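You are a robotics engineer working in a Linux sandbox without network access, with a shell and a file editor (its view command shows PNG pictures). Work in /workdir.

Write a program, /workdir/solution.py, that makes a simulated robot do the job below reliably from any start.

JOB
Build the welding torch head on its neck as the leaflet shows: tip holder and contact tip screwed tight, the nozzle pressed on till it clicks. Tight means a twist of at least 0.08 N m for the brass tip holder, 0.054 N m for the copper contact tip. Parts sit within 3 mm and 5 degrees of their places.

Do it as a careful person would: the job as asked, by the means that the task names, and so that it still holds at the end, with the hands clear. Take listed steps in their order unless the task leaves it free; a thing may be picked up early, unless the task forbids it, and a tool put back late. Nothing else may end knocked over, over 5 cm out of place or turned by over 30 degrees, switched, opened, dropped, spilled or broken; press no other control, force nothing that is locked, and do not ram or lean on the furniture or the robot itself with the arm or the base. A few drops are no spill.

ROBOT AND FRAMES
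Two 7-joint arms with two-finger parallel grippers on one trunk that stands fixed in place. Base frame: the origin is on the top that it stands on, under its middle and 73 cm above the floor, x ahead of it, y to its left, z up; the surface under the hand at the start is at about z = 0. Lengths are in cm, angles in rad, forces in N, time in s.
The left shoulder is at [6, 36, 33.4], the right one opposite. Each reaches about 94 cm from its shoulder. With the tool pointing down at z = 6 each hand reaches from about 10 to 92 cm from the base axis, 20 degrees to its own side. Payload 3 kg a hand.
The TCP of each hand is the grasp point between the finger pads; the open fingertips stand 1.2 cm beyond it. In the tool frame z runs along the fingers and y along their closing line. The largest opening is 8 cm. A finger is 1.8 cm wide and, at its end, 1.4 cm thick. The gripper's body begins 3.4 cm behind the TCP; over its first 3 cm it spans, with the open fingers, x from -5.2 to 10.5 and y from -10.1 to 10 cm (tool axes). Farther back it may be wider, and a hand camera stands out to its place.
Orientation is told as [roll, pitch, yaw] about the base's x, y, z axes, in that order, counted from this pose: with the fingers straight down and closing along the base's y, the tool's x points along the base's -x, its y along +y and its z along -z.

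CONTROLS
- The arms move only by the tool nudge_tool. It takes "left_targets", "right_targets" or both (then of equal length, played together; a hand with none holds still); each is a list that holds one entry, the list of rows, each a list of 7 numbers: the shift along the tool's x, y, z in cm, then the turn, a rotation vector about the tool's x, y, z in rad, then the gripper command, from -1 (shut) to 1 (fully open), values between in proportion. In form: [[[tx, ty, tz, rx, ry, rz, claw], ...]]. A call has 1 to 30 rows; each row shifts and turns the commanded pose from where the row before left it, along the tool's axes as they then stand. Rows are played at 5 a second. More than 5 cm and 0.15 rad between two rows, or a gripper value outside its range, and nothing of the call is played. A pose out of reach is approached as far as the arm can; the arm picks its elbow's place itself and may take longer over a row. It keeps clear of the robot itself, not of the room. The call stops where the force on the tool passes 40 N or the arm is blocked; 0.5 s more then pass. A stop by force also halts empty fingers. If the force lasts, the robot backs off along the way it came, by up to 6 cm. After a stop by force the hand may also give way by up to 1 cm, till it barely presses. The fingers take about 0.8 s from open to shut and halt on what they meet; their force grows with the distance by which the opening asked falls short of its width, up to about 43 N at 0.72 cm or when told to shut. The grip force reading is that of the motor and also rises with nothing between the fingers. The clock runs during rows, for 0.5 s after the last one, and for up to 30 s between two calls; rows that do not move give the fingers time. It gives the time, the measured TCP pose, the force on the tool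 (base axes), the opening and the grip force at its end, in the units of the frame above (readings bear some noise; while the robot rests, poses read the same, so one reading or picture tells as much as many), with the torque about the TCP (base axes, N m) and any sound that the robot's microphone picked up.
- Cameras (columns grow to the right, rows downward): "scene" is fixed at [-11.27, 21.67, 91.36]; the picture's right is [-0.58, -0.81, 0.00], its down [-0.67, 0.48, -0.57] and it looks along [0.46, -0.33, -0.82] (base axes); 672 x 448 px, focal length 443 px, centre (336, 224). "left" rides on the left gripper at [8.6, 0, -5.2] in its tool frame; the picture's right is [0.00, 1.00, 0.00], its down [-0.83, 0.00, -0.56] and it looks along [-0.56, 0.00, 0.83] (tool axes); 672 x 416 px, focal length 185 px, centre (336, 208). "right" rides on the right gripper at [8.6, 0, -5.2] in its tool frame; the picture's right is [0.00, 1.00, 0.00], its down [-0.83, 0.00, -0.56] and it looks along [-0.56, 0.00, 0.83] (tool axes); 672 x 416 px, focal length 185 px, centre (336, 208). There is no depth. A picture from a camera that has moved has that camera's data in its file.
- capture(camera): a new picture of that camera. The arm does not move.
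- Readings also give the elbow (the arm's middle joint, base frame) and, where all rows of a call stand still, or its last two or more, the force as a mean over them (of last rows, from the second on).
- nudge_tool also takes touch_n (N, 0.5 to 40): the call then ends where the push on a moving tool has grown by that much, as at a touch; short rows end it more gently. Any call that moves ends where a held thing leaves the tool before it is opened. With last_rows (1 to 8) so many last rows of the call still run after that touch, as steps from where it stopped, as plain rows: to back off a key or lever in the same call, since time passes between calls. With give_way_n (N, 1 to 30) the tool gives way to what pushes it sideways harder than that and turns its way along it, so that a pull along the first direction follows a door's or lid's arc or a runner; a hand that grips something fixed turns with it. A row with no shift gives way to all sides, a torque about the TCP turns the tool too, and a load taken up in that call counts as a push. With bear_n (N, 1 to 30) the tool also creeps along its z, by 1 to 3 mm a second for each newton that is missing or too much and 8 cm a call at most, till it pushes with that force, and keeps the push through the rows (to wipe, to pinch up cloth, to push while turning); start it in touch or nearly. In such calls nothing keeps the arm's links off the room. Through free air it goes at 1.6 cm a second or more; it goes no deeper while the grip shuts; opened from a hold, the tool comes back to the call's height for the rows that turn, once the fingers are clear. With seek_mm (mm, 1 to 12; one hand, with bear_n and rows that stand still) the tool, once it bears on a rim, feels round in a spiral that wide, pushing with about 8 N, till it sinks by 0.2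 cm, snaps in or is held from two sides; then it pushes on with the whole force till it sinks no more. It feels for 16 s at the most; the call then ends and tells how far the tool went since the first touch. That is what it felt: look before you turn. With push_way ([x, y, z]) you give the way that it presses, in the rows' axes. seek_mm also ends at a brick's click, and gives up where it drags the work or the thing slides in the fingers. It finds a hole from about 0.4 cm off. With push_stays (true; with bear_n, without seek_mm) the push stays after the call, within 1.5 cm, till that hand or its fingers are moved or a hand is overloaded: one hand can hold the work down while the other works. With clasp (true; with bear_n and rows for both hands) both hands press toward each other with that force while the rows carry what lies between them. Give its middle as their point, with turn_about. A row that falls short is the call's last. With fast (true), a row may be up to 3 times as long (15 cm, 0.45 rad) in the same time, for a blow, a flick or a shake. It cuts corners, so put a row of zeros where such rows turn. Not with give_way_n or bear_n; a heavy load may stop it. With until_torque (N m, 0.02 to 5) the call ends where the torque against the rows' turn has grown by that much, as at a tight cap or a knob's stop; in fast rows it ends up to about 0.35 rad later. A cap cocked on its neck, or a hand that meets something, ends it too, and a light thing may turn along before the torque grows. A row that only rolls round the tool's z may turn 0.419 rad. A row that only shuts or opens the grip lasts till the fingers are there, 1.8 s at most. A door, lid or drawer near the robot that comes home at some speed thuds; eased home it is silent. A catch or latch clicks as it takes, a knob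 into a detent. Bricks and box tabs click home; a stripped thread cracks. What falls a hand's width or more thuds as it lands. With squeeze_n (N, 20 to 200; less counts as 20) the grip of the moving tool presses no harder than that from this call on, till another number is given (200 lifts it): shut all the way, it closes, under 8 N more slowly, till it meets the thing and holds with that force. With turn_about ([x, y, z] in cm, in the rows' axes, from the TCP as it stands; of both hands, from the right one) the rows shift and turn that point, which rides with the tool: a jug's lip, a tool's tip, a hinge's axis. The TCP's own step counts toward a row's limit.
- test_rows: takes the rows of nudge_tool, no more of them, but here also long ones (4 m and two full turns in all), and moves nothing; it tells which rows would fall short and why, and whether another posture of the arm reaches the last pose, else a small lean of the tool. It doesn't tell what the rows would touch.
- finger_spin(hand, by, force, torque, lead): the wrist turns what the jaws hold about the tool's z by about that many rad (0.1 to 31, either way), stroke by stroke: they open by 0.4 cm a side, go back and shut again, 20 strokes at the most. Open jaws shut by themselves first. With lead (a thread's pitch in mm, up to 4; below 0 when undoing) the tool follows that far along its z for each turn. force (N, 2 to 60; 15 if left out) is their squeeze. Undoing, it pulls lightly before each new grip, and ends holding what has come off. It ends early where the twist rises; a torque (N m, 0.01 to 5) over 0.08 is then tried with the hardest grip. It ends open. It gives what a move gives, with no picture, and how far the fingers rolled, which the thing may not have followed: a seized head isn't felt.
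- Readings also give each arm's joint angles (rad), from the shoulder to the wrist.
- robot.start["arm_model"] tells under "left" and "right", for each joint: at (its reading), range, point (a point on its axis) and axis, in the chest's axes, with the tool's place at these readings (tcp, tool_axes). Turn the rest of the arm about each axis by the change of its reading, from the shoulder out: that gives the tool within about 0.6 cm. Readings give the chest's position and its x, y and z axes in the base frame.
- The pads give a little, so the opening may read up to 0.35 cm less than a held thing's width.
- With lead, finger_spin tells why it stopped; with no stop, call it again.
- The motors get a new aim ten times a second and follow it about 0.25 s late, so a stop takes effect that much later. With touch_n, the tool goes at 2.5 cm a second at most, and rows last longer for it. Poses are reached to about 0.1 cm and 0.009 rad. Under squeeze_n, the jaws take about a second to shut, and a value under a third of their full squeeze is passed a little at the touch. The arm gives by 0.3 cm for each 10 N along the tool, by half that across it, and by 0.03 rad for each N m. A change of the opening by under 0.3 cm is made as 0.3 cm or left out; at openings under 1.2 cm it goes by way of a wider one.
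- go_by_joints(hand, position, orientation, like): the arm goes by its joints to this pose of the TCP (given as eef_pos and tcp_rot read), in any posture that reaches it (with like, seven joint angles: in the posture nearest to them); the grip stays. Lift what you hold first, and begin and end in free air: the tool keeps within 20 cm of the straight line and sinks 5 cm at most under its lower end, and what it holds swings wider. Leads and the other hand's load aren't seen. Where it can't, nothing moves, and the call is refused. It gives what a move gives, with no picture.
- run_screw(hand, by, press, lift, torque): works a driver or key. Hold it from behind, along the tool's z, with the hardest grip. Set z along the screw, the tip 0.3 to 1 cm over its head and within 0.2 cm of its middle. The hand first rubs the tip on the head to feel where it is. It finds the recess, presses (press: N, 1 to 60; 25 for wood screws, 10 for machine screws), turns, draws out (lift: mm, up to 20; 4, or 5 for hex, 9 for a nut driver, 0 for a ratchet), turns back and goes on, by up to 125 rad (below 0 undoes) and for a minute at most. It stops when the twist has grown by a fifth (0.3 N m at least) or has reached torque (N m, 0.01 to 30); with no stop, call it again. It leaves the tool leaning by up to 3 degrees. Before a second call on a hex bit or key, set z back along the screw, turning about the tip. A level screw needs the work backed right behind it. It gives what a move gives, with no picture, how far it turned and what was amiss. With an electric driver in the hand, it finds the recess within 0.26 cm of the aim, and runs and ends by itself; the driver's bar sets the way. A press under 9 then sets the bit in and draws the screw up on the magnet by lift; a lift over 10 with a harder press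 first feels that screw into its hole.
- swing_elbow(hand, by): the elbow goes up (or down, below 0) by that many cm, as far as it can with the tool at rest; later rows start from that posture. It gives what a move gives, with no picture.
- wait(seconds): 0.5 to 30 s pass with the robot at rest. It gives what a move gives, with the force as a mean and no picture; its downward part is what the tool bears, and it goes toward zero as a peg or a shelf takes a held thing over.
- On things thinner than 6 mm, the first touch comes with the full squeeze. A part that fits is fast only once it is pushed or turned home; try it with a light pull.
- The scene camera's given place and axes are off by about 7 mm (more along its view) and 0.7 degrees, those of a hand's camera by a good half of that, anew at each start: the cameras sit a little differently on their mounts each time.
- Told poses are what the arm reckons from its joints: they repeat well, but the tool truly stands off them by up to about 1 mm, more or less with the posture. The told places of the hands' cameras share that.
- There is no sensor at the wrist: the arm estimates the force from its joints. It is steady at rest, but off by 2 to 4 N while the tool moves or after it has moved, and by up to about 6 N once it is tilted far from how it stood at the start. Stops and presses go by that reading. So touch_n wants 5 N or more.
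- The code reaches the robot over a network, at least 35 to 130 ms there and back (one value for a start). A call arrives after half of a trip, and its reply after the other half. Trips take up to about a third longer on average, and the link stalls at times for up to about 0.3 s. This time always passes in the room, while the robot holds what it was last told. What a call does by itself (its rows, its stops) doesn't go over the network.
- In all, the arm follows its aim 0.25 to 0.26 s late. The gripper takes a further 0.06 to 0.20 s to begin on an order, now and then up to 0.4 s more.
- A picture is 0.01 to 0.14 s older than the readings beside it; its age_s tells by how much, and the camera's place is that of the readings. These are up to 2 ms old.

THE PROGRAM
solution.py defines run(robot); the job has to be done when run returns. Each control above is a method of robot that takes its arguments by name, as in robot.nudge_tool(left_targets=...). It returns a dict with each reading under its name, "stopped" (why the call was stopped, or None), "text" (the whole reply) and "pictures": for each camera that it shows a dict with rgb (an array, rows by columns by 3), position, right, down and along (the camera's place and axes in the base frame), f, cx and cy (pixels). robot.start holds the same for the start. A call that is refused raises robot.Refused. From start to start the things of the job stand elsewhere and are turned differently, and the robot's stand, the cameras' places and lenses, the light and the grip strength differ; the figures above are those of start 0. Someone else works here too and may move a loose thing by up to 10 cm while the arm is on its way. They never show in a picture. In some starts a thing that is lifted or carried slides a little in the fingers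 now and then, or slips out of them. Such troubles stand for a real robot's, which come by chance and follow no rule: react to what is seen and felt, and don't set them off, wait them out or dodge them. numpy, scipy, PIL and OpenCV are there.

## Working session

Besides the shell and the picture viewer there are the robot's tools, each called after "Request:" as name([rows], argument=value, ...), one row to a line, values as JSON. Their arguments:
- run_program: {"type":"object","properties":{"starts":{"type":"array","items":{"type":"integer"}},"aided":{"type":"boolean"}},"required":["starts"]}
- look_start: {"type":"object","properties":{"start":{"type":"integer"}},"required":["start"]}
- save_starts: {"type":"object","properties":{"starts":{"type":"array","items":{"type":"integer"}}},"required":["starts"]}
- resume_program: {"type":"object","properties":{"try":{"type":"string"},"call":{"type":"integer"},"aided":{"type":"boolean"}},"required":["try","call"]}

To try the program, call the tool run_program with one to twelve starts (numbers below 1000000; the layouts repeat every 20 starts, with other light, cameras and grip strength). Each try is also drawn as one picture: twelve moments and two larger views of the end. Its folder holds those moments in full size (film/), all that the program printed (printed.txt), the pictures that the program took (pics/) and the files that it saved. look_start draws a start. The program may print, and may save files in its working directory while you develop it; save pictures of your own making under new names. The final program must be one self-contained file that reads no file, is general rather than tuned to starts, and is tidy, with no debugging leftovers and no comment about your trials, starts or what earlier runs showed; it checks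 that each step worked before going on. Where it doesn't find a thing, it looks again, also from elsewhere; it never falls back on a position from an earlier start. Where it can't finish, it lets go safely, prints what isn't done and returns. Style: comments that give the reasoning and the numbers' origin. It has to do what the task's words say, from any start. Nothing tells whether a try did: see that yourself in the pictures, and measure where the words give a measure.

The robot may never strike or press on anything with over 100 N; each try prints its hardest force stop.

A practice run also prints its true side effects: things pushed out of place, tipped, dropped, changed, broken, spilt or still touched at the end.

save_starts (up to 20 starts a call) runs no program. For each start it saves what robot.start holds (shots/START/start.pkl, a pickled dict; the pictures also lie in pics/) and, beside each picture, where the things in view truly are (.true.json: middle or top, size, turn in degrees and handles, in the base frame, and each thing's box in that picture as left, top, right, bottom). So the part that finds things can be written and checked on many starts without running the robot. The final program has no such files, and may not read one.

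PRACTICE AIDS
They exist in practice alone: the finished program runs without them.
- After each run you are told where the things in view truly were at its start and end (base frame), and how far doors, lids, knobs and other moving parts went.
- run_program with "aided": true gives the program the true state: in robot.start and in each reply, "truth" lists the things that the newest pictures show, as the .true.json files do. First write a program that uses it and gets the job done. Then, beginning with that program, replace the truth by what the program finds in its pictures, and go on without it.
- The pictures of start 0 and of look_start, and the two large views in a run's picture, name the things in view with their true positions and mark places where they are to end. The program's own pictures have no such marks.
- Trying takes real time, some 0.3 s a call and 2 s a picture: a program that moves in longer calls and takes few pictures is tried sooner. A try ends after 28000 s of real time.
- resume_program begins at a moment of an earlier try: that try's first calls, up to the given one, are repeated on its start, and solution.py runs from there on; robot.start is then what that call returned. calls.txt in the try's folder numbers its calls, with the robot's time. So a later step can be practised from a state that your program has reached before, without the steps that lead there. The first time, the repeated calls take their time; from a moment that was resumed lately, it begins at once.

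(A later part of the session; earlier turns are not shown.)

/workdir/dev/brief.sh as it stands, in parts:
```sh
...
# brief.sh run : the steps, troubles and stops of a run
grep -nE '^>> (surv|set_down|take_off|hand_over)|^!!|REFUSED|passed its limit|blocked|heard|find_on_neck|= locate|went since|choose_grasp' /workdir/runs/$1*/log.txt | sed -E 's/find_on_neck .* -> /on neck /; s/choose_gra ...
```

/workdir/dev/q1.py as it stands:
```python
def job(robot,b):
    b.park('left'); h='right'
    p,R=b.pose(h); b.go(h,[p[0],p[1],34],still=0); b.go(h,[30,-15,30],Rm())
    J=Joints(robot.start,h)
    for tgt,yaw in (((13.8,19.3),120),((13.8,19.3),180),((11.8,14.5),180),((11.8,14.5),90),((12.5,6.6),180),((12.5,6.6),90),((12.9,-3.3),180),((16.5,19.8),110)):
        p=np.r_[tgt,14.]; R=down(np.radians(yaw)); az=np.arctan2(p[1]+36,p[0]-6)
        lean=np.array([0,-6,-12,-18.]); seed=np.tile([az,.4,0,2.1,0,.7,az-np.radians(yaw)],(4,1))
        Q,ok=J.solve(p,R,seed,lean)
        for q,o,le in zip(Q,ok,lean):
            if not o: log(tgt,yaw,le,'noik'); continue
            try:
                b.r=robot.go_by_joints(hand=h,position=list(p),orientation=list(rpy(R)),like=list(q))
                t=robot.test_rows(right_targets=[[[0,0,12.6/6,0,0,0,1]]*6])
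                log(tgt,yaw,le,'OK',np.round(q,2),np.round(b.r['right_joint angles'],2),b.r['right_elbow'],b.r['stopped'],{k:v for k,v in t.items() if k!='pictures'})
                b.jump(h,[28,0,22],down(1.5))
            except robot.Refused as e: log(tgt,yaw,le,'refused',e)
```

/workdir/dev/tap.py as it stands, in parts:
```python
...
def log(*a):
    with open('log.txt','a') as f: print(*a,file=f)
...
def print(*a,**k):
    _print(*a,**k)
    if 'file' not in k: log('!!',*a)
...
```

```bash
cd /workdir; cat > dev/around.sh <<'EOF'
#!/bin/bash
# around.sh run pattern before after keep(part word)
f=$(ls /workdir/runs/$1*/log.txt | head -1)
grep -B${3:-8} -A${4:-0} -m${6:-9} -E "$2" $f | python3 -c "
import sys,re
keep='$5'
for l in sys.stdin:
    if re.match(r'  = (shows|settle|wide|ways)',l): continue
    l=re.sub(r'(ring|diffuser|holder|tip|nozzle) \[[^]]*\]/[0-9]+ ?',lambda m:m.group(0) if m.group(1)==keep else '',l.rstrip())
    l=l.replace('targets=','n').replace('stopped in row','sir').replace('the force on the tool changed by as mu','touch')
    l=re.sub(r', \[\[.*\) ->',' ->',l)
    print(l[:190])
"
EOF
chmod +x dev/around.sh; for s in 3 9 0; do echo "== $s"; dev/around.sh 032_start$s 'slipped' 7 0 holder; done
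```

```text
== 3
#293 nudge r t 623.7 [34.86, 25.88, 1.41] [0.002, 0.0, -1.417] op 3.04 F [-0.2, -0.3, 2.1] n4
#294 nudge r t 625.1 [34.89, 25.87, 1.39] [0.002, 0.0, -1.416] op 1.29 F [-1.2, -0.7, 3.0] n1 squeeze=40
  = grip holder@[35.03 24.96  0.68]/[ 0.15 -0.99  0.  ] held holder@[-0.94  0.    0.73]/[-1. -0. -0.]
#295 nudge r t 627.2 [34.85, 25.82, 21.08] [0.002, 0.0, -1.416] op 0.17 F [-0.6, 0.3, 1.5] n10 sir 9 (right hand): the held thing left the tool; the comma heard: thud
!! Attempt 4: the tip holder slipped out of the fingers.
== 9
#123 nudge l t 248.4 [35.57, -15.85, 1.56] [-0.002, 0.346, -0.009] op 2.88 F [-1.8, 0.9, 0.6] n4
#124 nudge l t 249.6 [35.58, -15.85, 1.56] [-0.002, 0.346, -0.009] op 1.32 F [-1.6, 0.6, 0.9] n1 squeeze=40
  = grip holder@[ 35.6  -15.85   0.64]/[ 0.98  0.2  -0.  ] held holder@[-0.34  0.    0.85]/[-0.94  0.   -0.34]
#125 nudge l t 250.8 [35.58, -15.77, 10.25] [-0.002, 0.344, -0.007] op 0.0 F [0.7, -0.6, 1.0] n10 sir 4 (left hand): the held thing left the tool; the comman
!! Attempt 1: the tip holder slipped out of the fingers.
== 0
#126 nudge l t 252.5 [34.64, -14.82, 1.36] [-0.002, -0.003, 1.285] op 3.17 F [0.6, -1.1, -0.1] n4
#127 nudge l t 253.7 [34.63, -14.81, 1.35] [-0.002, -0.003, 1.276] op 1.3 F [0.7, -1.2, -0.2] n1 squeeze=40
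  = grip holder@[ 34.91 -13.91   0.66]/[ 0.29  0.96 -0.  ] held holder@[-0.95  0.    0.7 ]/[-1. -0.  0.]
#128 nudge l t 256.4 [34.61, -14.79, 21.01] [-0.002, -0.002, 1.276] op 1.3 F [0.4, 0.5, -1.5] n10
>> hand_over (, left)
#129 go_by l t 258.2 [31.27, -10.73, 17.3] [0.005, -0.117, 1.813] op 0.0 F [0.8, -0.5, -0.9] stopped (left hand): the held thing left the tool; the commanded pose  heard: thud
!! Attempt 1: the tip holder slipped out of the fingers.
--
#207 nudge l t 430.4 [25.92, -1.02, 1.39] [0.0, 0.0, 1.583] op 3.0 F [0.1, -0.2, -0.6] n4
#208 nudge l t 431.6 [25.92, -1.02, 1.37] [0.0, 0.0, 1.583] op 1.3 F [0.2, -0.2, -0.4] n1 squeeze=40
  = grip holder@[25.93 -0.03  0.62]/[-0.01  1.   -0.  ] held holder@[-0.99 -0.    0.77]/[-1. -0.  0.]
#209 nudge l t 434.2 [25.95, -0.95, 21.02] [0.0, 0.0, 1.583] op 1.3 F [0.2, -0.4, -1.9] n10
>> hand_over (, left)
#210 go_by l t 437.8 [36.43, -4.27, 17.17] [-0.005, -0.461, -2.51] op 0.0 F [-0.2, -0.9, -1.0] stopped (left hand): the held thing left the tool; the commanded pose  heard: thud
!! Attempt 2: the tip holder slipped out of the fingers.
```

```bash
cd /workdir && ls && wc -l src/*.py && cat src/10_basics.py src/50_arm.py
```

```text
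dev
mk.sh
pics
runs
shots
solution.py
src
src_old
start0
   55 src/10_basics.py
  159 src/20_camera.py
  200 src/30_parts.py
   64 src/40_joints.py
  270 src/45_room.py
  209 src/50_arm.py
  133 src/55_grasps.py
   82 src/60_sight.py
  417 src/70_job.py
 1589 total
from typing import NamedTuple

import cv2
import numpy as np
from scipy import ndimage
from scipy.optimize import least_squares
from scipy.spatial.transform import Rotation

UP = np.array([0.0, 0.0, 1.0])
TOOL_DOWN = np.diag([-1.0, 1.0, -1.0])  # the tool's axes at roll = pitch = yaw = 0


def unit(v):
    return v / np.linalg.norm(v, axis=-1, keepdims=True)


def turn(rotvec):
    return Rotation.from_rotvec(rotvec).as_matrix()


def rotvec_of(R):
    return Rotation.from_matrix(R).as_rotvec()


def angle_between(A, B):
    return np.linalg.norm(rotvec_of(A.T @ B))


def bend(a, b):
    """The shortest turn from direction a to direction b."""
    normal = np.cross(a, b)
    return turn(unit(normal + 1e-12) * np.arctan2(np.linalg.norm(normal), a @ b))


def heading(angle):
    return np.array([np.cos(angle), np.sin(angle), 0.0])


def frame(z, x):
    """Axes with this z, and an x as near as can be to the one given."""
    z = unit(np.asarray(z, float))
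    x = unit(x - z * np.dot(x, z))
    return np.column_stack([x, np.cross(z, x), z])


def down(yaw):
    """The tool pointing straight down; its camera then looks toward heading(yaw)."""
    return frame(-UP, -heading(yaw))


def across(axis):
    """Two unit vectors square to an axis and to each other."""
    F = frame(axis, np.eye(3)[np.argmin(np.abs(axis))])
    return F[:, 0], F[:, 1]



# ---------------------------------------------------------------- moving an arm

class Trouble(Exception):
    """A step went wrong, in a way that a fresh attempt may mend."""


TRAVEL_Z = 21.0  # over the finished head (13.3) with 5 cm of nozzle out of the fingers
HIGH_Z = 35.0    # over the leaflets (26.5), also where a move by joints sinks its 5 cm
# At rest the hand is high out to its own side, and the shoulder's housing, which stands out
# along the second joint's axis, is turned away from the work. The way there leads through a
# tucked posture, so that the hand doesn't swing out toward the wall.
REST = np.array([-1.75, 0.1, 1.3, 1.9, -0.1, 1.28, -0.5])
TUCKED = np.array([-0.5, -0.5, 0.0, 2.35, 0.0, 1.28, -0.5])


class Arm:
    """One arm with its gripper and camera."""

    def __init__(self, cell, hand):
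        self.cell, self.hand = cell, hand
        self.joints = Joints(cell.robot.start, hand)
        self.side = np.sign(self.joints.shoulder[1])
        self.claw, self.aim = 1.0, (self.p, self.R)  # as last commanded
        self.mount, self.gain = None, None  # the camera's calibration
        self.neck = None  # where this arm's own readings put the neck
        self.held = None  # the Solid between the fingers, in the tool frame
        self.unreached = []  # poses that it has failed to get to

    def read(self, name):
        return np.array(self.cell.reply[f"{self.hand}_{name}"], float)

    @property
    def p(self):
        return self.read("eef_pos")

    @property
    def R(self):
        return Rotation.from_euler("xyz", self.read("tcp_rot")).as_matrix() @ TOOL_DOWN

    @property
    def opening(self):
        return float(self.read("opening"))

    @property
    def resting(self):
        return np.abs(self.read("joint angles") - REST).max() < 0.4

    def roll_room(self):
        """How much farther the wrist can roll one way about the tool's z than the other."""
        q = self.read("joint angles")
        return (self.joints.range[6].mean() - q[6]) * (self.joints.forward(q[None])[3][0, 6] @ self.R[:, 2])

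    def call(self, control, aim=None, **arguments):
        """Run a control, keep its readings, and return why it stopped, if it did.

        Rows count from the commanded pose, round which the tool scatters by about 0.05 cm. That
        pose is the call's `aim` if the tool got there, and otherwise where the tool is."""
        self.cell.reply = getattr(self.cell.robot, control)(**arguments)
        stopped = self.cell.reply["stopped"]
        there = aim and not stopped and np.linalg.norm(self.p - aim[0]) < 0.15 and angle_between(self.R, aim[1]) < 0.015
        self.aim = aim if there else (self.p, self.R)
        return stopped

    def play(self, rows, **options):
        for i in range(0, len(rows), 30):
            p, R = self.aim
            for row in rows[i:i + 30]:
                p, R = p + R @ row[:3], R @ turn(row[3:])
            chunk = [[*map(float, row), self.claw] for row in rows[i:i + 30]]
            stopped = self.call("nudge_tool", (p, R), **{f"{self.hand}_targets": [chunk]}, **options)
            if stopped:
                return stopped
        return None

    def rows(self, p, R, step):
        """Rows of equal length along the straight line to a pose."""
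        shift, twist = (p - self.aim[0]) @ self.aim[1], rotvec_of(self.aim[1].T @ R)
        n = int(np.ceil(max(np.linalg.norm(shift) / step, np.linalg.norm(twist) / 0.12, 1)))
        return [np.r_[shift @ turn(twist * i / n), twist] / n for i in range(n)]

    def move(self, p, R=None):
        """Go straight to a pose through free air; three still rows let the arm settle."""
        R = self.aim[1] if R is None else R
        stopped = self.play(self.rows(p, R, 3.0) + [np.zeros(6)] * 3)
        self.check_hold()
        if stopped or np.linalg.norm(self.p - p) > 0.4 or angle_between(self.R, R) > 0.04:
            raise Trouble(f"the {self.hand} hand did not get where it was sent")

    def feel(self, p, R=None, force=7.0):
        """Go slowly toward a pose until something pushes back; true if it did.

        The force estimate wanders by up to 4 N on the move, so 7 N is a sure touch."""
        R = self.aim[1] if R is None else R
        return bool(self.play(self.rows(p, R, 0.3) + [np.zeros(6)] * 2, touch_n=force))

    def seek(self):
        """Feel round with the held part for a hole or a peg; true if it is then held sideways."""
        stopped = self.play([np.zeros(6)] * 5, bear_n=8, seek_mm=4, push_way=(-self.held.axis).tolist())
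        return "held from two sides" in (stopped or "")

    def rise(self, z):
        if self.p[2] < z - 1:
            self.move(np.r_[self.aim[0][:2], z])

    def jump(self, p, R, postures):
        """Go by joints in the first of these postures whose way is clear; true if there was one."""
        now = self.read("joint angles")
        for q in postures:
            way = self.joints.forward(now + np.linspace(0, 1, 17)[:, None] * (q - now))[:2]
            if not self.is_clear(zip(*way)):
                continue
            try:
                stopped = self.call("go_by_joints", (p, R), hand=self.hand, position=p.tolist(), like=q.tolist(),
                                    orientation=Rotation.from_matrix(R @ TOOL_DOWN).as_euler("xyz").tolist())
            except self.cell.robot.Refused:
                continue
            self.check_hold()
            if stopped:
                raise Trouble(f"the {self.hand} arm was stopped on its way")
            return True
        return False

    def take_posture(self, q):
        (p,), (R,), _, _ = self.joints.forward(q[None])
        for z in (TRAVEL_Z, HIGH_Z):
            self.rise(z)
            if self.jump(p, R, [q]):
                return
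        self.move(p, R)

    def rest(self):
        """Out of the other arm's way and out of its pictures."""
        if not self.resting:
            self.take_posture(TUCKED)
            self.take_posture(REST)

    def postures(self, p, R, then):
        """The postures for a pose from which the arm can go on to the pose `then`."""
        postures = np.array(self.joints.postures(p, R, self.read("joint angles")))
        return list(postures[self.joints.solve(*then, postures, None)[1]]) if len(postures) else []

    def reaches(self, p, R):
        return (not any(np.linalg.norm(p - q) < 8 and angle_between(R, S) < 0.4 for q, S in self.unreached)
                and bool(self.postures(np.r_[p[:2], max(p[2], TRAVEL_Z)], R, (p, R))))

    def travel(self, p, R, then=None):
        """Go up, across and down to a pose, in a posture that also suits the pose `then`."""
        if self.resting:
            self.take_posture(TUCKED)
        self.unreached.append((p, R))
        if not self.is_near(p, R):
            # Failing all else, the wide swing is made close in, where it doesn't near the wall.
            for z, way in ((TRAVEL_Z, []), (HIGH_Z, []), (HIGH_Z, [np.array([26, p[1] / 2, HIGH_Z])])):
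                over = np.r_[p[:2], max(p[2], z)]
                self.rise(z)
                if all(self.jump(place, R, self.postures(place, R, then or (p, R))) for place in way + [over]):
                    break
            else:
                self.move(over, R)
        self.move(p, R)
        self.unreached.pop()

    def is_near(self, p, R):
        """Whether a short straight move through free air leads to a pose."""
        twist = rotvec_of(self.R.T @ R)
        if np.linalg.norm(p - self.p) > 12 or np.linalg.norm(twist) > 0.6:
            return False
        return self.is_clear([(self.p + t * (p - self.p), self.R @ turn(t * twist)) for t in np.linspace(0, 1, 9)])

    def is_clear(self, way):
        """Whether a way keeps 2 cm from everything, or about as much as its ends do."""
        room = [self.cell.room.clearance(*pose, self.opening, self.held) for pose in way]
        return min(room) >= min(2.0, room[0] - 0.3, room[-1] - 0.3)

    def set_opening(self, width):
        self.claw = float(np.clip(width / 4 - 1, -1, 1))
        self.play([np.zeros(6)])

    def grip(self, solid):
        """Shut on a part, which the pads then centre and turn parallel to themselves."""
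        shape, local = solid.shape, solid.into(self.p, self.R)
        endwise = abs(local.axis[1]) > 0.85
        self.claw = -1.0
        self.play([np.zeros(6)], squeeze_n=25 if shape in (RING, DIFFUSER) else 40)  # the others are metal
        # The pads give, so the opening reads up to 0.35 cm short.
        if not -0.45 < self.opening - (shape.length if endwise else 2 * shape.radius) < 0.2:
            raise Trouble(f"the fingers did not close on the {shape.name}")
        self.held = Solid(shape, local.at * [1, 0, 1], unit(local.axis * ([0, 1, 0] if endwise else [1, 0, 1])))

    def let_go(self, spare=1.6):
        self.held = None
        self.set_opening(self.opening + spare)

    def check_hold(self):
        """Shut fingers close further once the part has left them."""
        if self.held and self.opening < 0.5:
            name, self.held = self.held.shape.name, None
            raise Trouble(f"the {name} slipped out of the fingers")

    def picture(self):
        return self.cell.robot.capture(camera=self.hand)["pictures"][self.hand]

    def look(self):
        """A picture from the settled arm, with the camera placed by its own calibration."""
        at, axes = mounted(self.mount)
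        hands = [(arm.p, arm.R, gripper_boxes(arm.opening)[:5 if arm is self else None]) for arm in self.cell.arms]
        return View(self.picture(), self.p + self.R @ at, self.R @ axes, hands + self.cell.room.screens(), self.gain)
```

```bash
cd /workdir && cat src/70_job.py
```

```text
# ---------------------------------------------------------------- the job

NADIR = frame([-0.56, 0, -0.83], np.array([-1.0, 0, 0]))  # the hand's camera looks straight down
MEETING = np.array([36.0, 0, 22])  # both hands reach it leaning 45 degrees, clear of the finished head
# How far above its seat a part comes to rest when it is merely set on: a screw on its first
# thread, the nozzle on its spring.
STANDS_PROUD = {RING: 0.0, HOLDER: 0.5, DIFFUSER: 0.0, TIP: 0.45, NOZZLE: 1.05}
SEATED = 0.3  # the job's tolerance
THREADS = {HOLDER: (1.25, 0.08), TIP: (1.0, 0.054)}  # the pitch in mm, and the twist that counts as tight


class Cell:
    """The robot at its bench."""

    def __init__(self, robot):
        self.robot, self.reply = robot, robot.start
        self.room = Room()
        self.arms = [Arm(self, hand) for hand in ("left", "right")]
        self.surveys = 0
        self.fitter = None  # the arm that has brought the present part to the neck

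    def other(self, arm):
        return self.arms[arm is self.arms[0]]

    def go(self, arm, p, R, then=None):
        """One arm works at a time; the other makes way."""
        self.other(arm).rest()
        arm.travel(p, R, then)

    def arm_for(self, p, R):
        """The arm that reaches a pose: by choice one that is half stretched there, and at work already."""
        arms = sorted(self.arms, key=lambda arm: abs(np.linalg.norm((p - arm.joints.shoulder)[:2]) - 54) + 6 * arm.resting)
        return next((arm for arm in arms if arm.reaches(p, R)), None)

    # -------- getting to know the bench

    def withdraw(self):
        """The hands start out over the leaflets, too near the wall to swing round."""
        for arm in self.arms:
            arm.play(arm.rows(np.r_[min(arm.p[0], 42), arm.p[1], HIGH_Z], arm.R, 3.0) + [np.zeros(6)] * 2)
        self.park()

    def lookouts(self, arm):
        """Three poses high over the bench; each survey has other ones."""
        shift = np.array([(0, 0, 0), (-4, 9, 0), (-1, -9, 2)][self.surveys % 3])
        return [((place + shift) * [1, arm.side, 1], R)
                for place, R in (([24.0, -10, 30], NADIR), ([41.0, 4, 30], NADIR), ([38.0, 16, 30], down(0)))]

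    def calibrate_camera(self, arm):
        """The fingers at three openings, and against two backgrounds, are the camera's target."""
        first, second, _ = self.lookouts(arm)
        self.go(arm, *first)
        pictures = []
        for opening in (1.2, 4.0, 8.0):
            arm.set_opening(opening)
            pictures.append((arm.picture(), arm.opening))
        arm.move(*second)
        mount, share = calibrate(pictures + [(arm.picture(), arm.opening)])
        if share < 0.75:
            raise Trouble(f"the {arm.hand} camera does not show its fingers clearly")
        bench = pictures[-1][0]["rgb"][100:260, 150:520].reshape(-1, 3)
        arm.mount, arm.gain = mount, 128 / np.median(bench, 0)

    def survey(self):
        """Look over the whole bench with both cameras, and find the parts on it."""
        views, room = [], self.room
        try:
            for arm in sorted(self.arms, key=lambda arm: arm.resting):
                if arm.mount is None:
                    self.calibrate_camera(arm)
                for k, (p, R) in enumerate(self.lookouts(arm)):
                    if k == 0:
                        self.go(arm, p, R)
                        arm.set_opening(8.0)
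                    else:
                        arm.move(p, R)
                    views.append(arm.look())
        finally:
            self.surveys += 1
        if not room.neck:
            if not room.survey(views):
                raise Trouble("the neck or the leaflet does not show")
            for view in views:
                view.screens += room.screens()
        room.locate(views)

    def at_neck(self, arm, height, swing=0.0):
        """The hand straight over the neck, turned so that its wrist is at ease."""
        return (arm.neck or self.room.neck).point(height - NECK.seat), down(swing - 0.5 * arm.side)

    def measure_neck(self, arm):
        """An arm's readings are off by up to 1 mm, so each measures the neck for itself, in the
        posture in which it will work there. Views from three sides also give the height."""
        views = []
        self.go(arm, *self.at_neck(arm, 13.0))
        arm.set_opening(8.0)
        for swing in (-1.2, 1.2, 0.0):
            arm.move(*self.at_neck(arm, 13.0, swing))
            views.append(arm.look())
        steps = np.linspace(-0.4, 0.4, 9)
        score, neck = search([self.room.neck], views, grid(steps, steps, steps / 2))[0]
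        if score < 0.4:
            raise Trouble("the neck does not show from close by")
        arm.neck = refine(neck, views, np.eye(3), [0.2, 0.2, 0.1, 1e-3, 1e-3, 1e-3])[0]

    def prepare(self):
        if not self.room.neck:
            self.withdraw()
        while self.surveys < 3 and len(self.room.loose) < len(PARTS) or not self.room.neck:
            self.survey()
        for arm in sorted(self.arms, key=lambda arm: arm.resting):
            if not arm.neck:
                self.measure_neck(arm)

    # -------- picking a part up

    def lose(self, shape):
        """Someone has moved the part, or something else was taken for it."""
        self.room.doubted[shape].append(self.room.loose.pop(shape).at)
        raise Trouble(f"the {shape.name} is not where it was seen")

    def inspect(self, shape):
        """Find a part and look at it closely, one that lies from its ends and its side; returns the views."""
        room, views = self.room, []
        if shape not in room.loose:
            self.survey()
        if shape not in room.loose:
            raise Trouble(f"the {shape.name} does not show")
        for p, R in viewpoints(room.loose[shape], room):
            arm = all(view.axes[:, 0] @ R[:, 1] < 0.1 for view in views) and self.arm_for(p, R)
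            if arm:
                self.go(arm, p, R)
                arm.set_opening(8.0)
                views.append(arm.look())
                if len(views) == (2 if standing(room.loose[shape]) else 3):
                    break
        if not views:
            self.lose(shape)
        score, solid = best_resting_pose(shape, room.loose[shape].at * [1, 1, 0], views, 0.9, 2.5)
        if score < 0.45 or not shows(views[-1], solid):
            self.lose(shape)
        room.loose[shape] = settle(solid, views)
        return views

    def look_again(self, arm, shape, views):
        """One more look at a loose part, which someone may have moved meanwhile."""
        views.append(arm.look())
        if not shows(views[-1], self.room.loose[shape]):
            self.lose(shape)
        self.room.loose[shape] = settle(self.room.loose[shape], views)
        return self.room.loose[shape]

    def choose_grasp(self, solid):
        for grasp in clear_grasps(solid, self.room):
            arm = self.arm_for(grasp.p, grasp.R)
            if arm:
                return arm, grasp
        del self.room.loose[solid.shape]
        raise Trouble(f"no hand can get at the {solid.shape.name}")

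    def straddle(self, shape, views):
        """Bring open fingers down round a part, looking on the way; returns the arm and its grasp."""
        for _ in range(4):
            solid = self.room.loose[shape]
            arm, grasp = self.choose_grasp(solid)
            self.go(arm, grasp.p + 3.5 * UP, grasp.R, then=(grasp.p, grasp.R))
            arm.set_opening(grasp.opening)
            seen = self.look_again(arm, shape, views)
            if seen.axis @ solid.axis < 0.9 or np.linalg.norm(seen.at - solid.at) > 0.25:
                continue
            solid, grasp = seen, follow(grasp, solid, seen)
            arm.move(grasp.p + 3.0 * UP, grasp.R)
            if arm.feel(grasp.p, grasp.R) and arm.p[2] > grasp.p[2] + 0.25:
                arm.unreached.append((grasp.p, grasp.R))
                raise Trouble(f"something is in the fingers' way at the {shape.name}")
            seen = self.look_again(arm, shape, views)
            if seen.axis @ solid.axis > 0.9:
                grasp = follow(grasp, solid, seen)
                arm.move(grasp.p, grasp.R)
                return arm, grasp
        self.lose(shape)

    def pick(self, shape):
        """Take a part off the bench; returns the arm, and what its grasp is good for."""
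        arm, grasp = self.straddle(shape, self.inspect(shape))
        solid = self.room.loose.pop(shape)
        if grasp.purpose == "rake":
            arm.feel(grasp.p + rake_way(solid, grasp))
        else:
            arm.grip(solid)
        arm.rise(TRAVEL_Z)
        return arm, grasp.purpose

    def set_down(self, arm):
        """Put what a hand holds on a free part of the bench."""
        pose = next((pose for pose in free_places(arm.held, self.room) if arm.reaches(*pose)), None)
        if not pose:
            raise Trouble("there is no free place on the bench")
        self.go(arm, pose[0] + 2.5 * UP, pose[1], then=pose)
        arm.feel(*pose)
        arm.check_hold()
        solid = arm.held.out_of(arm.p, arm.R)
        arm.let_go()
        self.room.loose[solid.shape] = solid
        arm.move(arm.p + (4 + solid.at[2]) * UP)

    def clear_neck(self):
        """The growing head would be in the way of a hand that reaches for a part close to the neck."""
        for shape, solid in list(self.room.loose.items()):
            if shape is not RING and np.linalg.norm((solid.at - self.room.neck.at)[:2]) < 5:
                arm, _ = self.pick(shape)
                if arm.held:
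                    self.set_down(arm)

    def check_grip(self, arm):
        """See how the part sits in the fingers now; returns it in the base frame."""
        solid = refit_held(arm.held.out_of(arm.p, arm.R), arm.look(), arm.p, arm.R)
        arm.held = solid.into(arm.p, arm.R)
        return solid

    def hand_over(self, giver):
        """A part that lay is held across the fingers. The other hand takes it by its top end,
        at right angles to the first, and so has it along its own axis; returns that hand."""
        taker, shape = self.other(giver), giver.held.shape
        giver.travel(MEETING, frame([0, -giver.side, -1], np.array([0, giver.side, -1.0])))
        solid, views = self.check_grip(giver), []

        def pose(offset, roll=0.0):
            # The taker's fingertips, 1.2 cm beyond its TCP, stay 0.2 cm short of the giver's fingers.
            corners = giver.p + np.array([(-0.9, 0, 1.2), (-0.9, 0, -0.2)]) @ giver.R.T
            height = max(shape.top_grip, np.max((corners - solid.point(0)) @ solid.axis) + 1.4)
            # A part that has swung toward the giver's palm would bring the two hands together.
            if not -0.2 < solid.axis @ giver.R[:, 2] < 0.6 or height > shape.length + 0.7:
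                raise Trouble(f"the {shape.name} sits badly in the fingers")
            R = frame(-solid.axis, giver.R[:, 2])
            return solid.point(height) + R @ offset, R @ turn([0, 0, roll])

        taker.set_opening(2 * shape.radius + 2.0)
        self.room.loose[shape] = solid  # to be kept clear of
        try:
            taker.travel(*pose([-3, 0, -6]), then=pose([0, 0, 0]))
        finally:
            del self.room.loose[shape]
        # The first view shows the top end; the second, with the wrist rolled, how deep the part
        # sits in the giver's fingers, which is where it will sit across the taker's.
        roll, steps = 1.3 * np.sign(taker.roll_room()), np.linspace(-0.4, 0.4, 9)
        for offset, roll in (([-3, 0, -6], 0), ([0, 0, -4], roll), ([0, 0, -4], 0), ([0, 0, 0], 0)):
            taker.move(*pose(offset, roll))
            views.append(taker.look())
            giver.check_hold()
            shifts = grid(steps, steps, steps if len(views) == 2 else [0.0]) @ taker.R.T
            score, solid = search([solid], views, shifts)[0]
            solid = refine(solid, views, giver.R, [0.15, 0.15, 0.15, 1e-3, 0.03, 0.01])[0]
            if score < 0.35 or (shape is HOLDER and wide_bore_votes(solid, views) < -0.05):
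                raise Trouble(f"the {shape.name} does not show its top end to the other hand")
        taker.move(*pose([0, 0, 0]))
        taker.grip(solid)
        giver.let_go()
        giver.move(giver.p - 7 * giver.R[:, 2])
        giver.rest()
        return taker

    def fetch(self, shape):
        """Get a part into a hand by its top end; returns that arm."""
        for _ in range(4):
            arm, purpose = self.pick(shape)
            if purpose in ("fit", "pass"):
                return self.hand_over(arm) if purpose == "pass" else arm
            if arm.held:
                self.set_down(arm)
        raise Trouble(f"the {shape.name} won't lie so that it can be taken")

    # -------- fitting it

    def put_on(self, arm):
        """Lower the held part onto the neck as far as it goes by itself, and let go."""
        shape, self.fitter = arm.held.shape, arm
        above, rest = self.room.top + 0.8, shape.seat + STANDS_PROUD[shape]

        def pose(bottom):
            p, R = self.at_neck(arm, bottom)
            R = R @ bend(arm.held.axis, -UP)
            return p - R @ arm.held.point(0), R

        def bottom():
            arm.check_hold()
            return arm.held.out_of(arm.p, arm.R).point(0)[2]

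        for _ in range(3):
            self.go(arm, *pose(above + 1.2), then=pose(rest))
            self.check_grip(arm)
            arm.move(*pose(above))
            arm.feel(*pose(rest - 0.2))
            if shape in THREADS:  # it goes on by a mere 0.3 cm, so only the feel tells hole from rim
                on = arm.seek() and bottom() < rest + 0.4
            else:  # a part that is well on, but binds, drops home once it is let go
                if bottom() > rest + 0.15:
                    arm.seek()
                on = bottom() < max(rest + 0.15, self.room.top - 1.0)
            if on:
                arm.let_go()
                return
            arm.rise(pose(above + 1.2)[0][2])
        raise Trouble(f"the {shape.name} catches on a rim")

    def take_hold(self, arm, shape, height):
        """Open fingers round the part on the neck, centred on it."""
        self.go(arm, *self.at_neck(arm, height + 2.5))
        arm.set_opening(2 * shape.radius + 1.0)
        arm.feel(*self.at_neck(arm, height))

    def take_off(self, arm, solid):
        """Lift a part that has stuck on its way down, to put it on anew."""
        self.take_hold(arm, solid.shape, solid.point(solid.shape.top_grip)[2])
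        arm.grip(solid)
        arm.rise(self.room.top + 2.0 + solid.shape.top_grip)

    def screw(self, arm, solid):
        """Run a part down its thread and tighten it; true if the wrist felt it tight."""
        shape, (pitch, tight) = solid.shape, THREADS[solid.shape]
        self.take_hold(arm, shape, solid.point(shape.length - (0.2 if shape is HOLDER else 0.8))[2])
        for _ in range(2):  # the thread takes four turns and a half at the most, and a call makes three
            stopped = arm.call("finger_spin", hand=arm.hand, by=31, force=22, torque=1.5 * tight, lead=pitch)
            if stopped:
                break
        felt = "rose to the torque" in (stopped or "")
        if felt:  # a little more for a margin; the fingers begin to slip at about 2.5 times the twist
            arm.call("finger_spin", hand=arm.hand, by=1.0, force=30, torque=1.8 * tight, lead=pitch)
        arm.let_go()
        return felt

    def press(self, arm, solid):
        """Press the nozzle home; true if it clicked, or was down already and took the push."""
        self.take_hold(arm, NOZZLE, solid.point(NOZZLE.top_grip)[2])
        arm.grip(solid)
        # It snaps in at about 12 N; the arm gives 0.75 cm under the 25 N that are allowed.
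        pushed = arm.feel(*self.at_neck(arm, NOZZLE.seat + NOZZLE.top_grip - 1.0), force=25)
        clicked = bool(self.reply.get("heard"))
        arm.let_go()
        return clicked or (pushed and solid.point(0)[2] < NOZZLE.seat + SEATED)

    def look_at_neck(self, arm, shape):
        """The part as it stands on the neck, or None. One view can't tell higher from farther off."""
        height = shape.seat + STANDS_PROUD[shape] + shape.length + 2.0
        arm.rise(height)
        arm.set_opening(6.0)
        self.go(arm, *self.at_neck(arm, height))
        views = []
        for swing in (1.3 * arm.side, 0.0):
            arm.move(*self.at_neck(arm, height, swing))
            views.append(arm.look())
        return find_on_neck(self.room.on_neck(shape, arm.neck), views)

    def fit(self, shape):
        """Each step is chosen by what the neck shows after the one before."""
        fast = not STANDS_PROUD[shape]
        for _ in range(6):
            seen = self.fitter and self.look_at_neck(self.fitter, shape)
            if not seen:
                self.fitter = None
                self.put_on(self.fetch(shape))
                continue
            gap = seen.point(0)[2] - shape.seat
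            if fast and gap < SEATED:
                self.room.built.append(shape)
                self.fitter = None
                return
            if not STANDS_PROUD[shape] or gap > STANDS_PROUD[shape] + 0.5:
                self.take_off(self.fitter, seen)
                self.put_on(self.fitter)
            else:
                fast = self.press(self.fitter, seen) if shape is NOZZLE else self.screw(self.fitter, seen)
        raise Trouble(f"the {shape.name} won't go home")

    # -------- the whole

    def recover(self):
        """Back empty hands out the way they came, and put down what a hand holds."""
        for arm in sorted(self.arms, key=lambda arm: arm.held is not None):
            if arm.held and arm.opening > 0.5:
                self.set_down(arm)
            elif not arm.resting:
                if arm.claw == -1:
                    arm.let_go(1.0)
                if arm.p[2] < 30:
                    arm.play(arm.rows(arm.p - 5 * arm.R[:, 2], arm.R, 1.0))

    def park(self):
        for arm in sorted(self.arms, key=lambda arm: -arm.side * arm.p[1]):
            arm.rest()

    def persist(self, step, *arguments):
        """Try a step until it works, with the hands freed after each failure; true if it did."""
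        for attempt in range(8):
            try:
                if attempt:
                    self.recover()
                step(*arguments)
                return True
            except (Trouble, self.robot.Refused) as trouble:
                print(f"Attempt {attempt + 1}: {trouble}.")
        return False


def run(robot):
    cell = Cell(robot)
    if cell.persist(cell.prepare):
        cell.persist(cell.clear_neck)
        for shape in PARTS:
            if not cell.persist(cell.fit, shape):
                cell.persist(cell.recover)
                break
    cell.persist(cell.park)
    missing = [shape.name for shape in PARTS if shape not in cell.room.built]
    print("Not fitted: " + ", ".join(missing) + "." if missing else "The torch head is built.")
```

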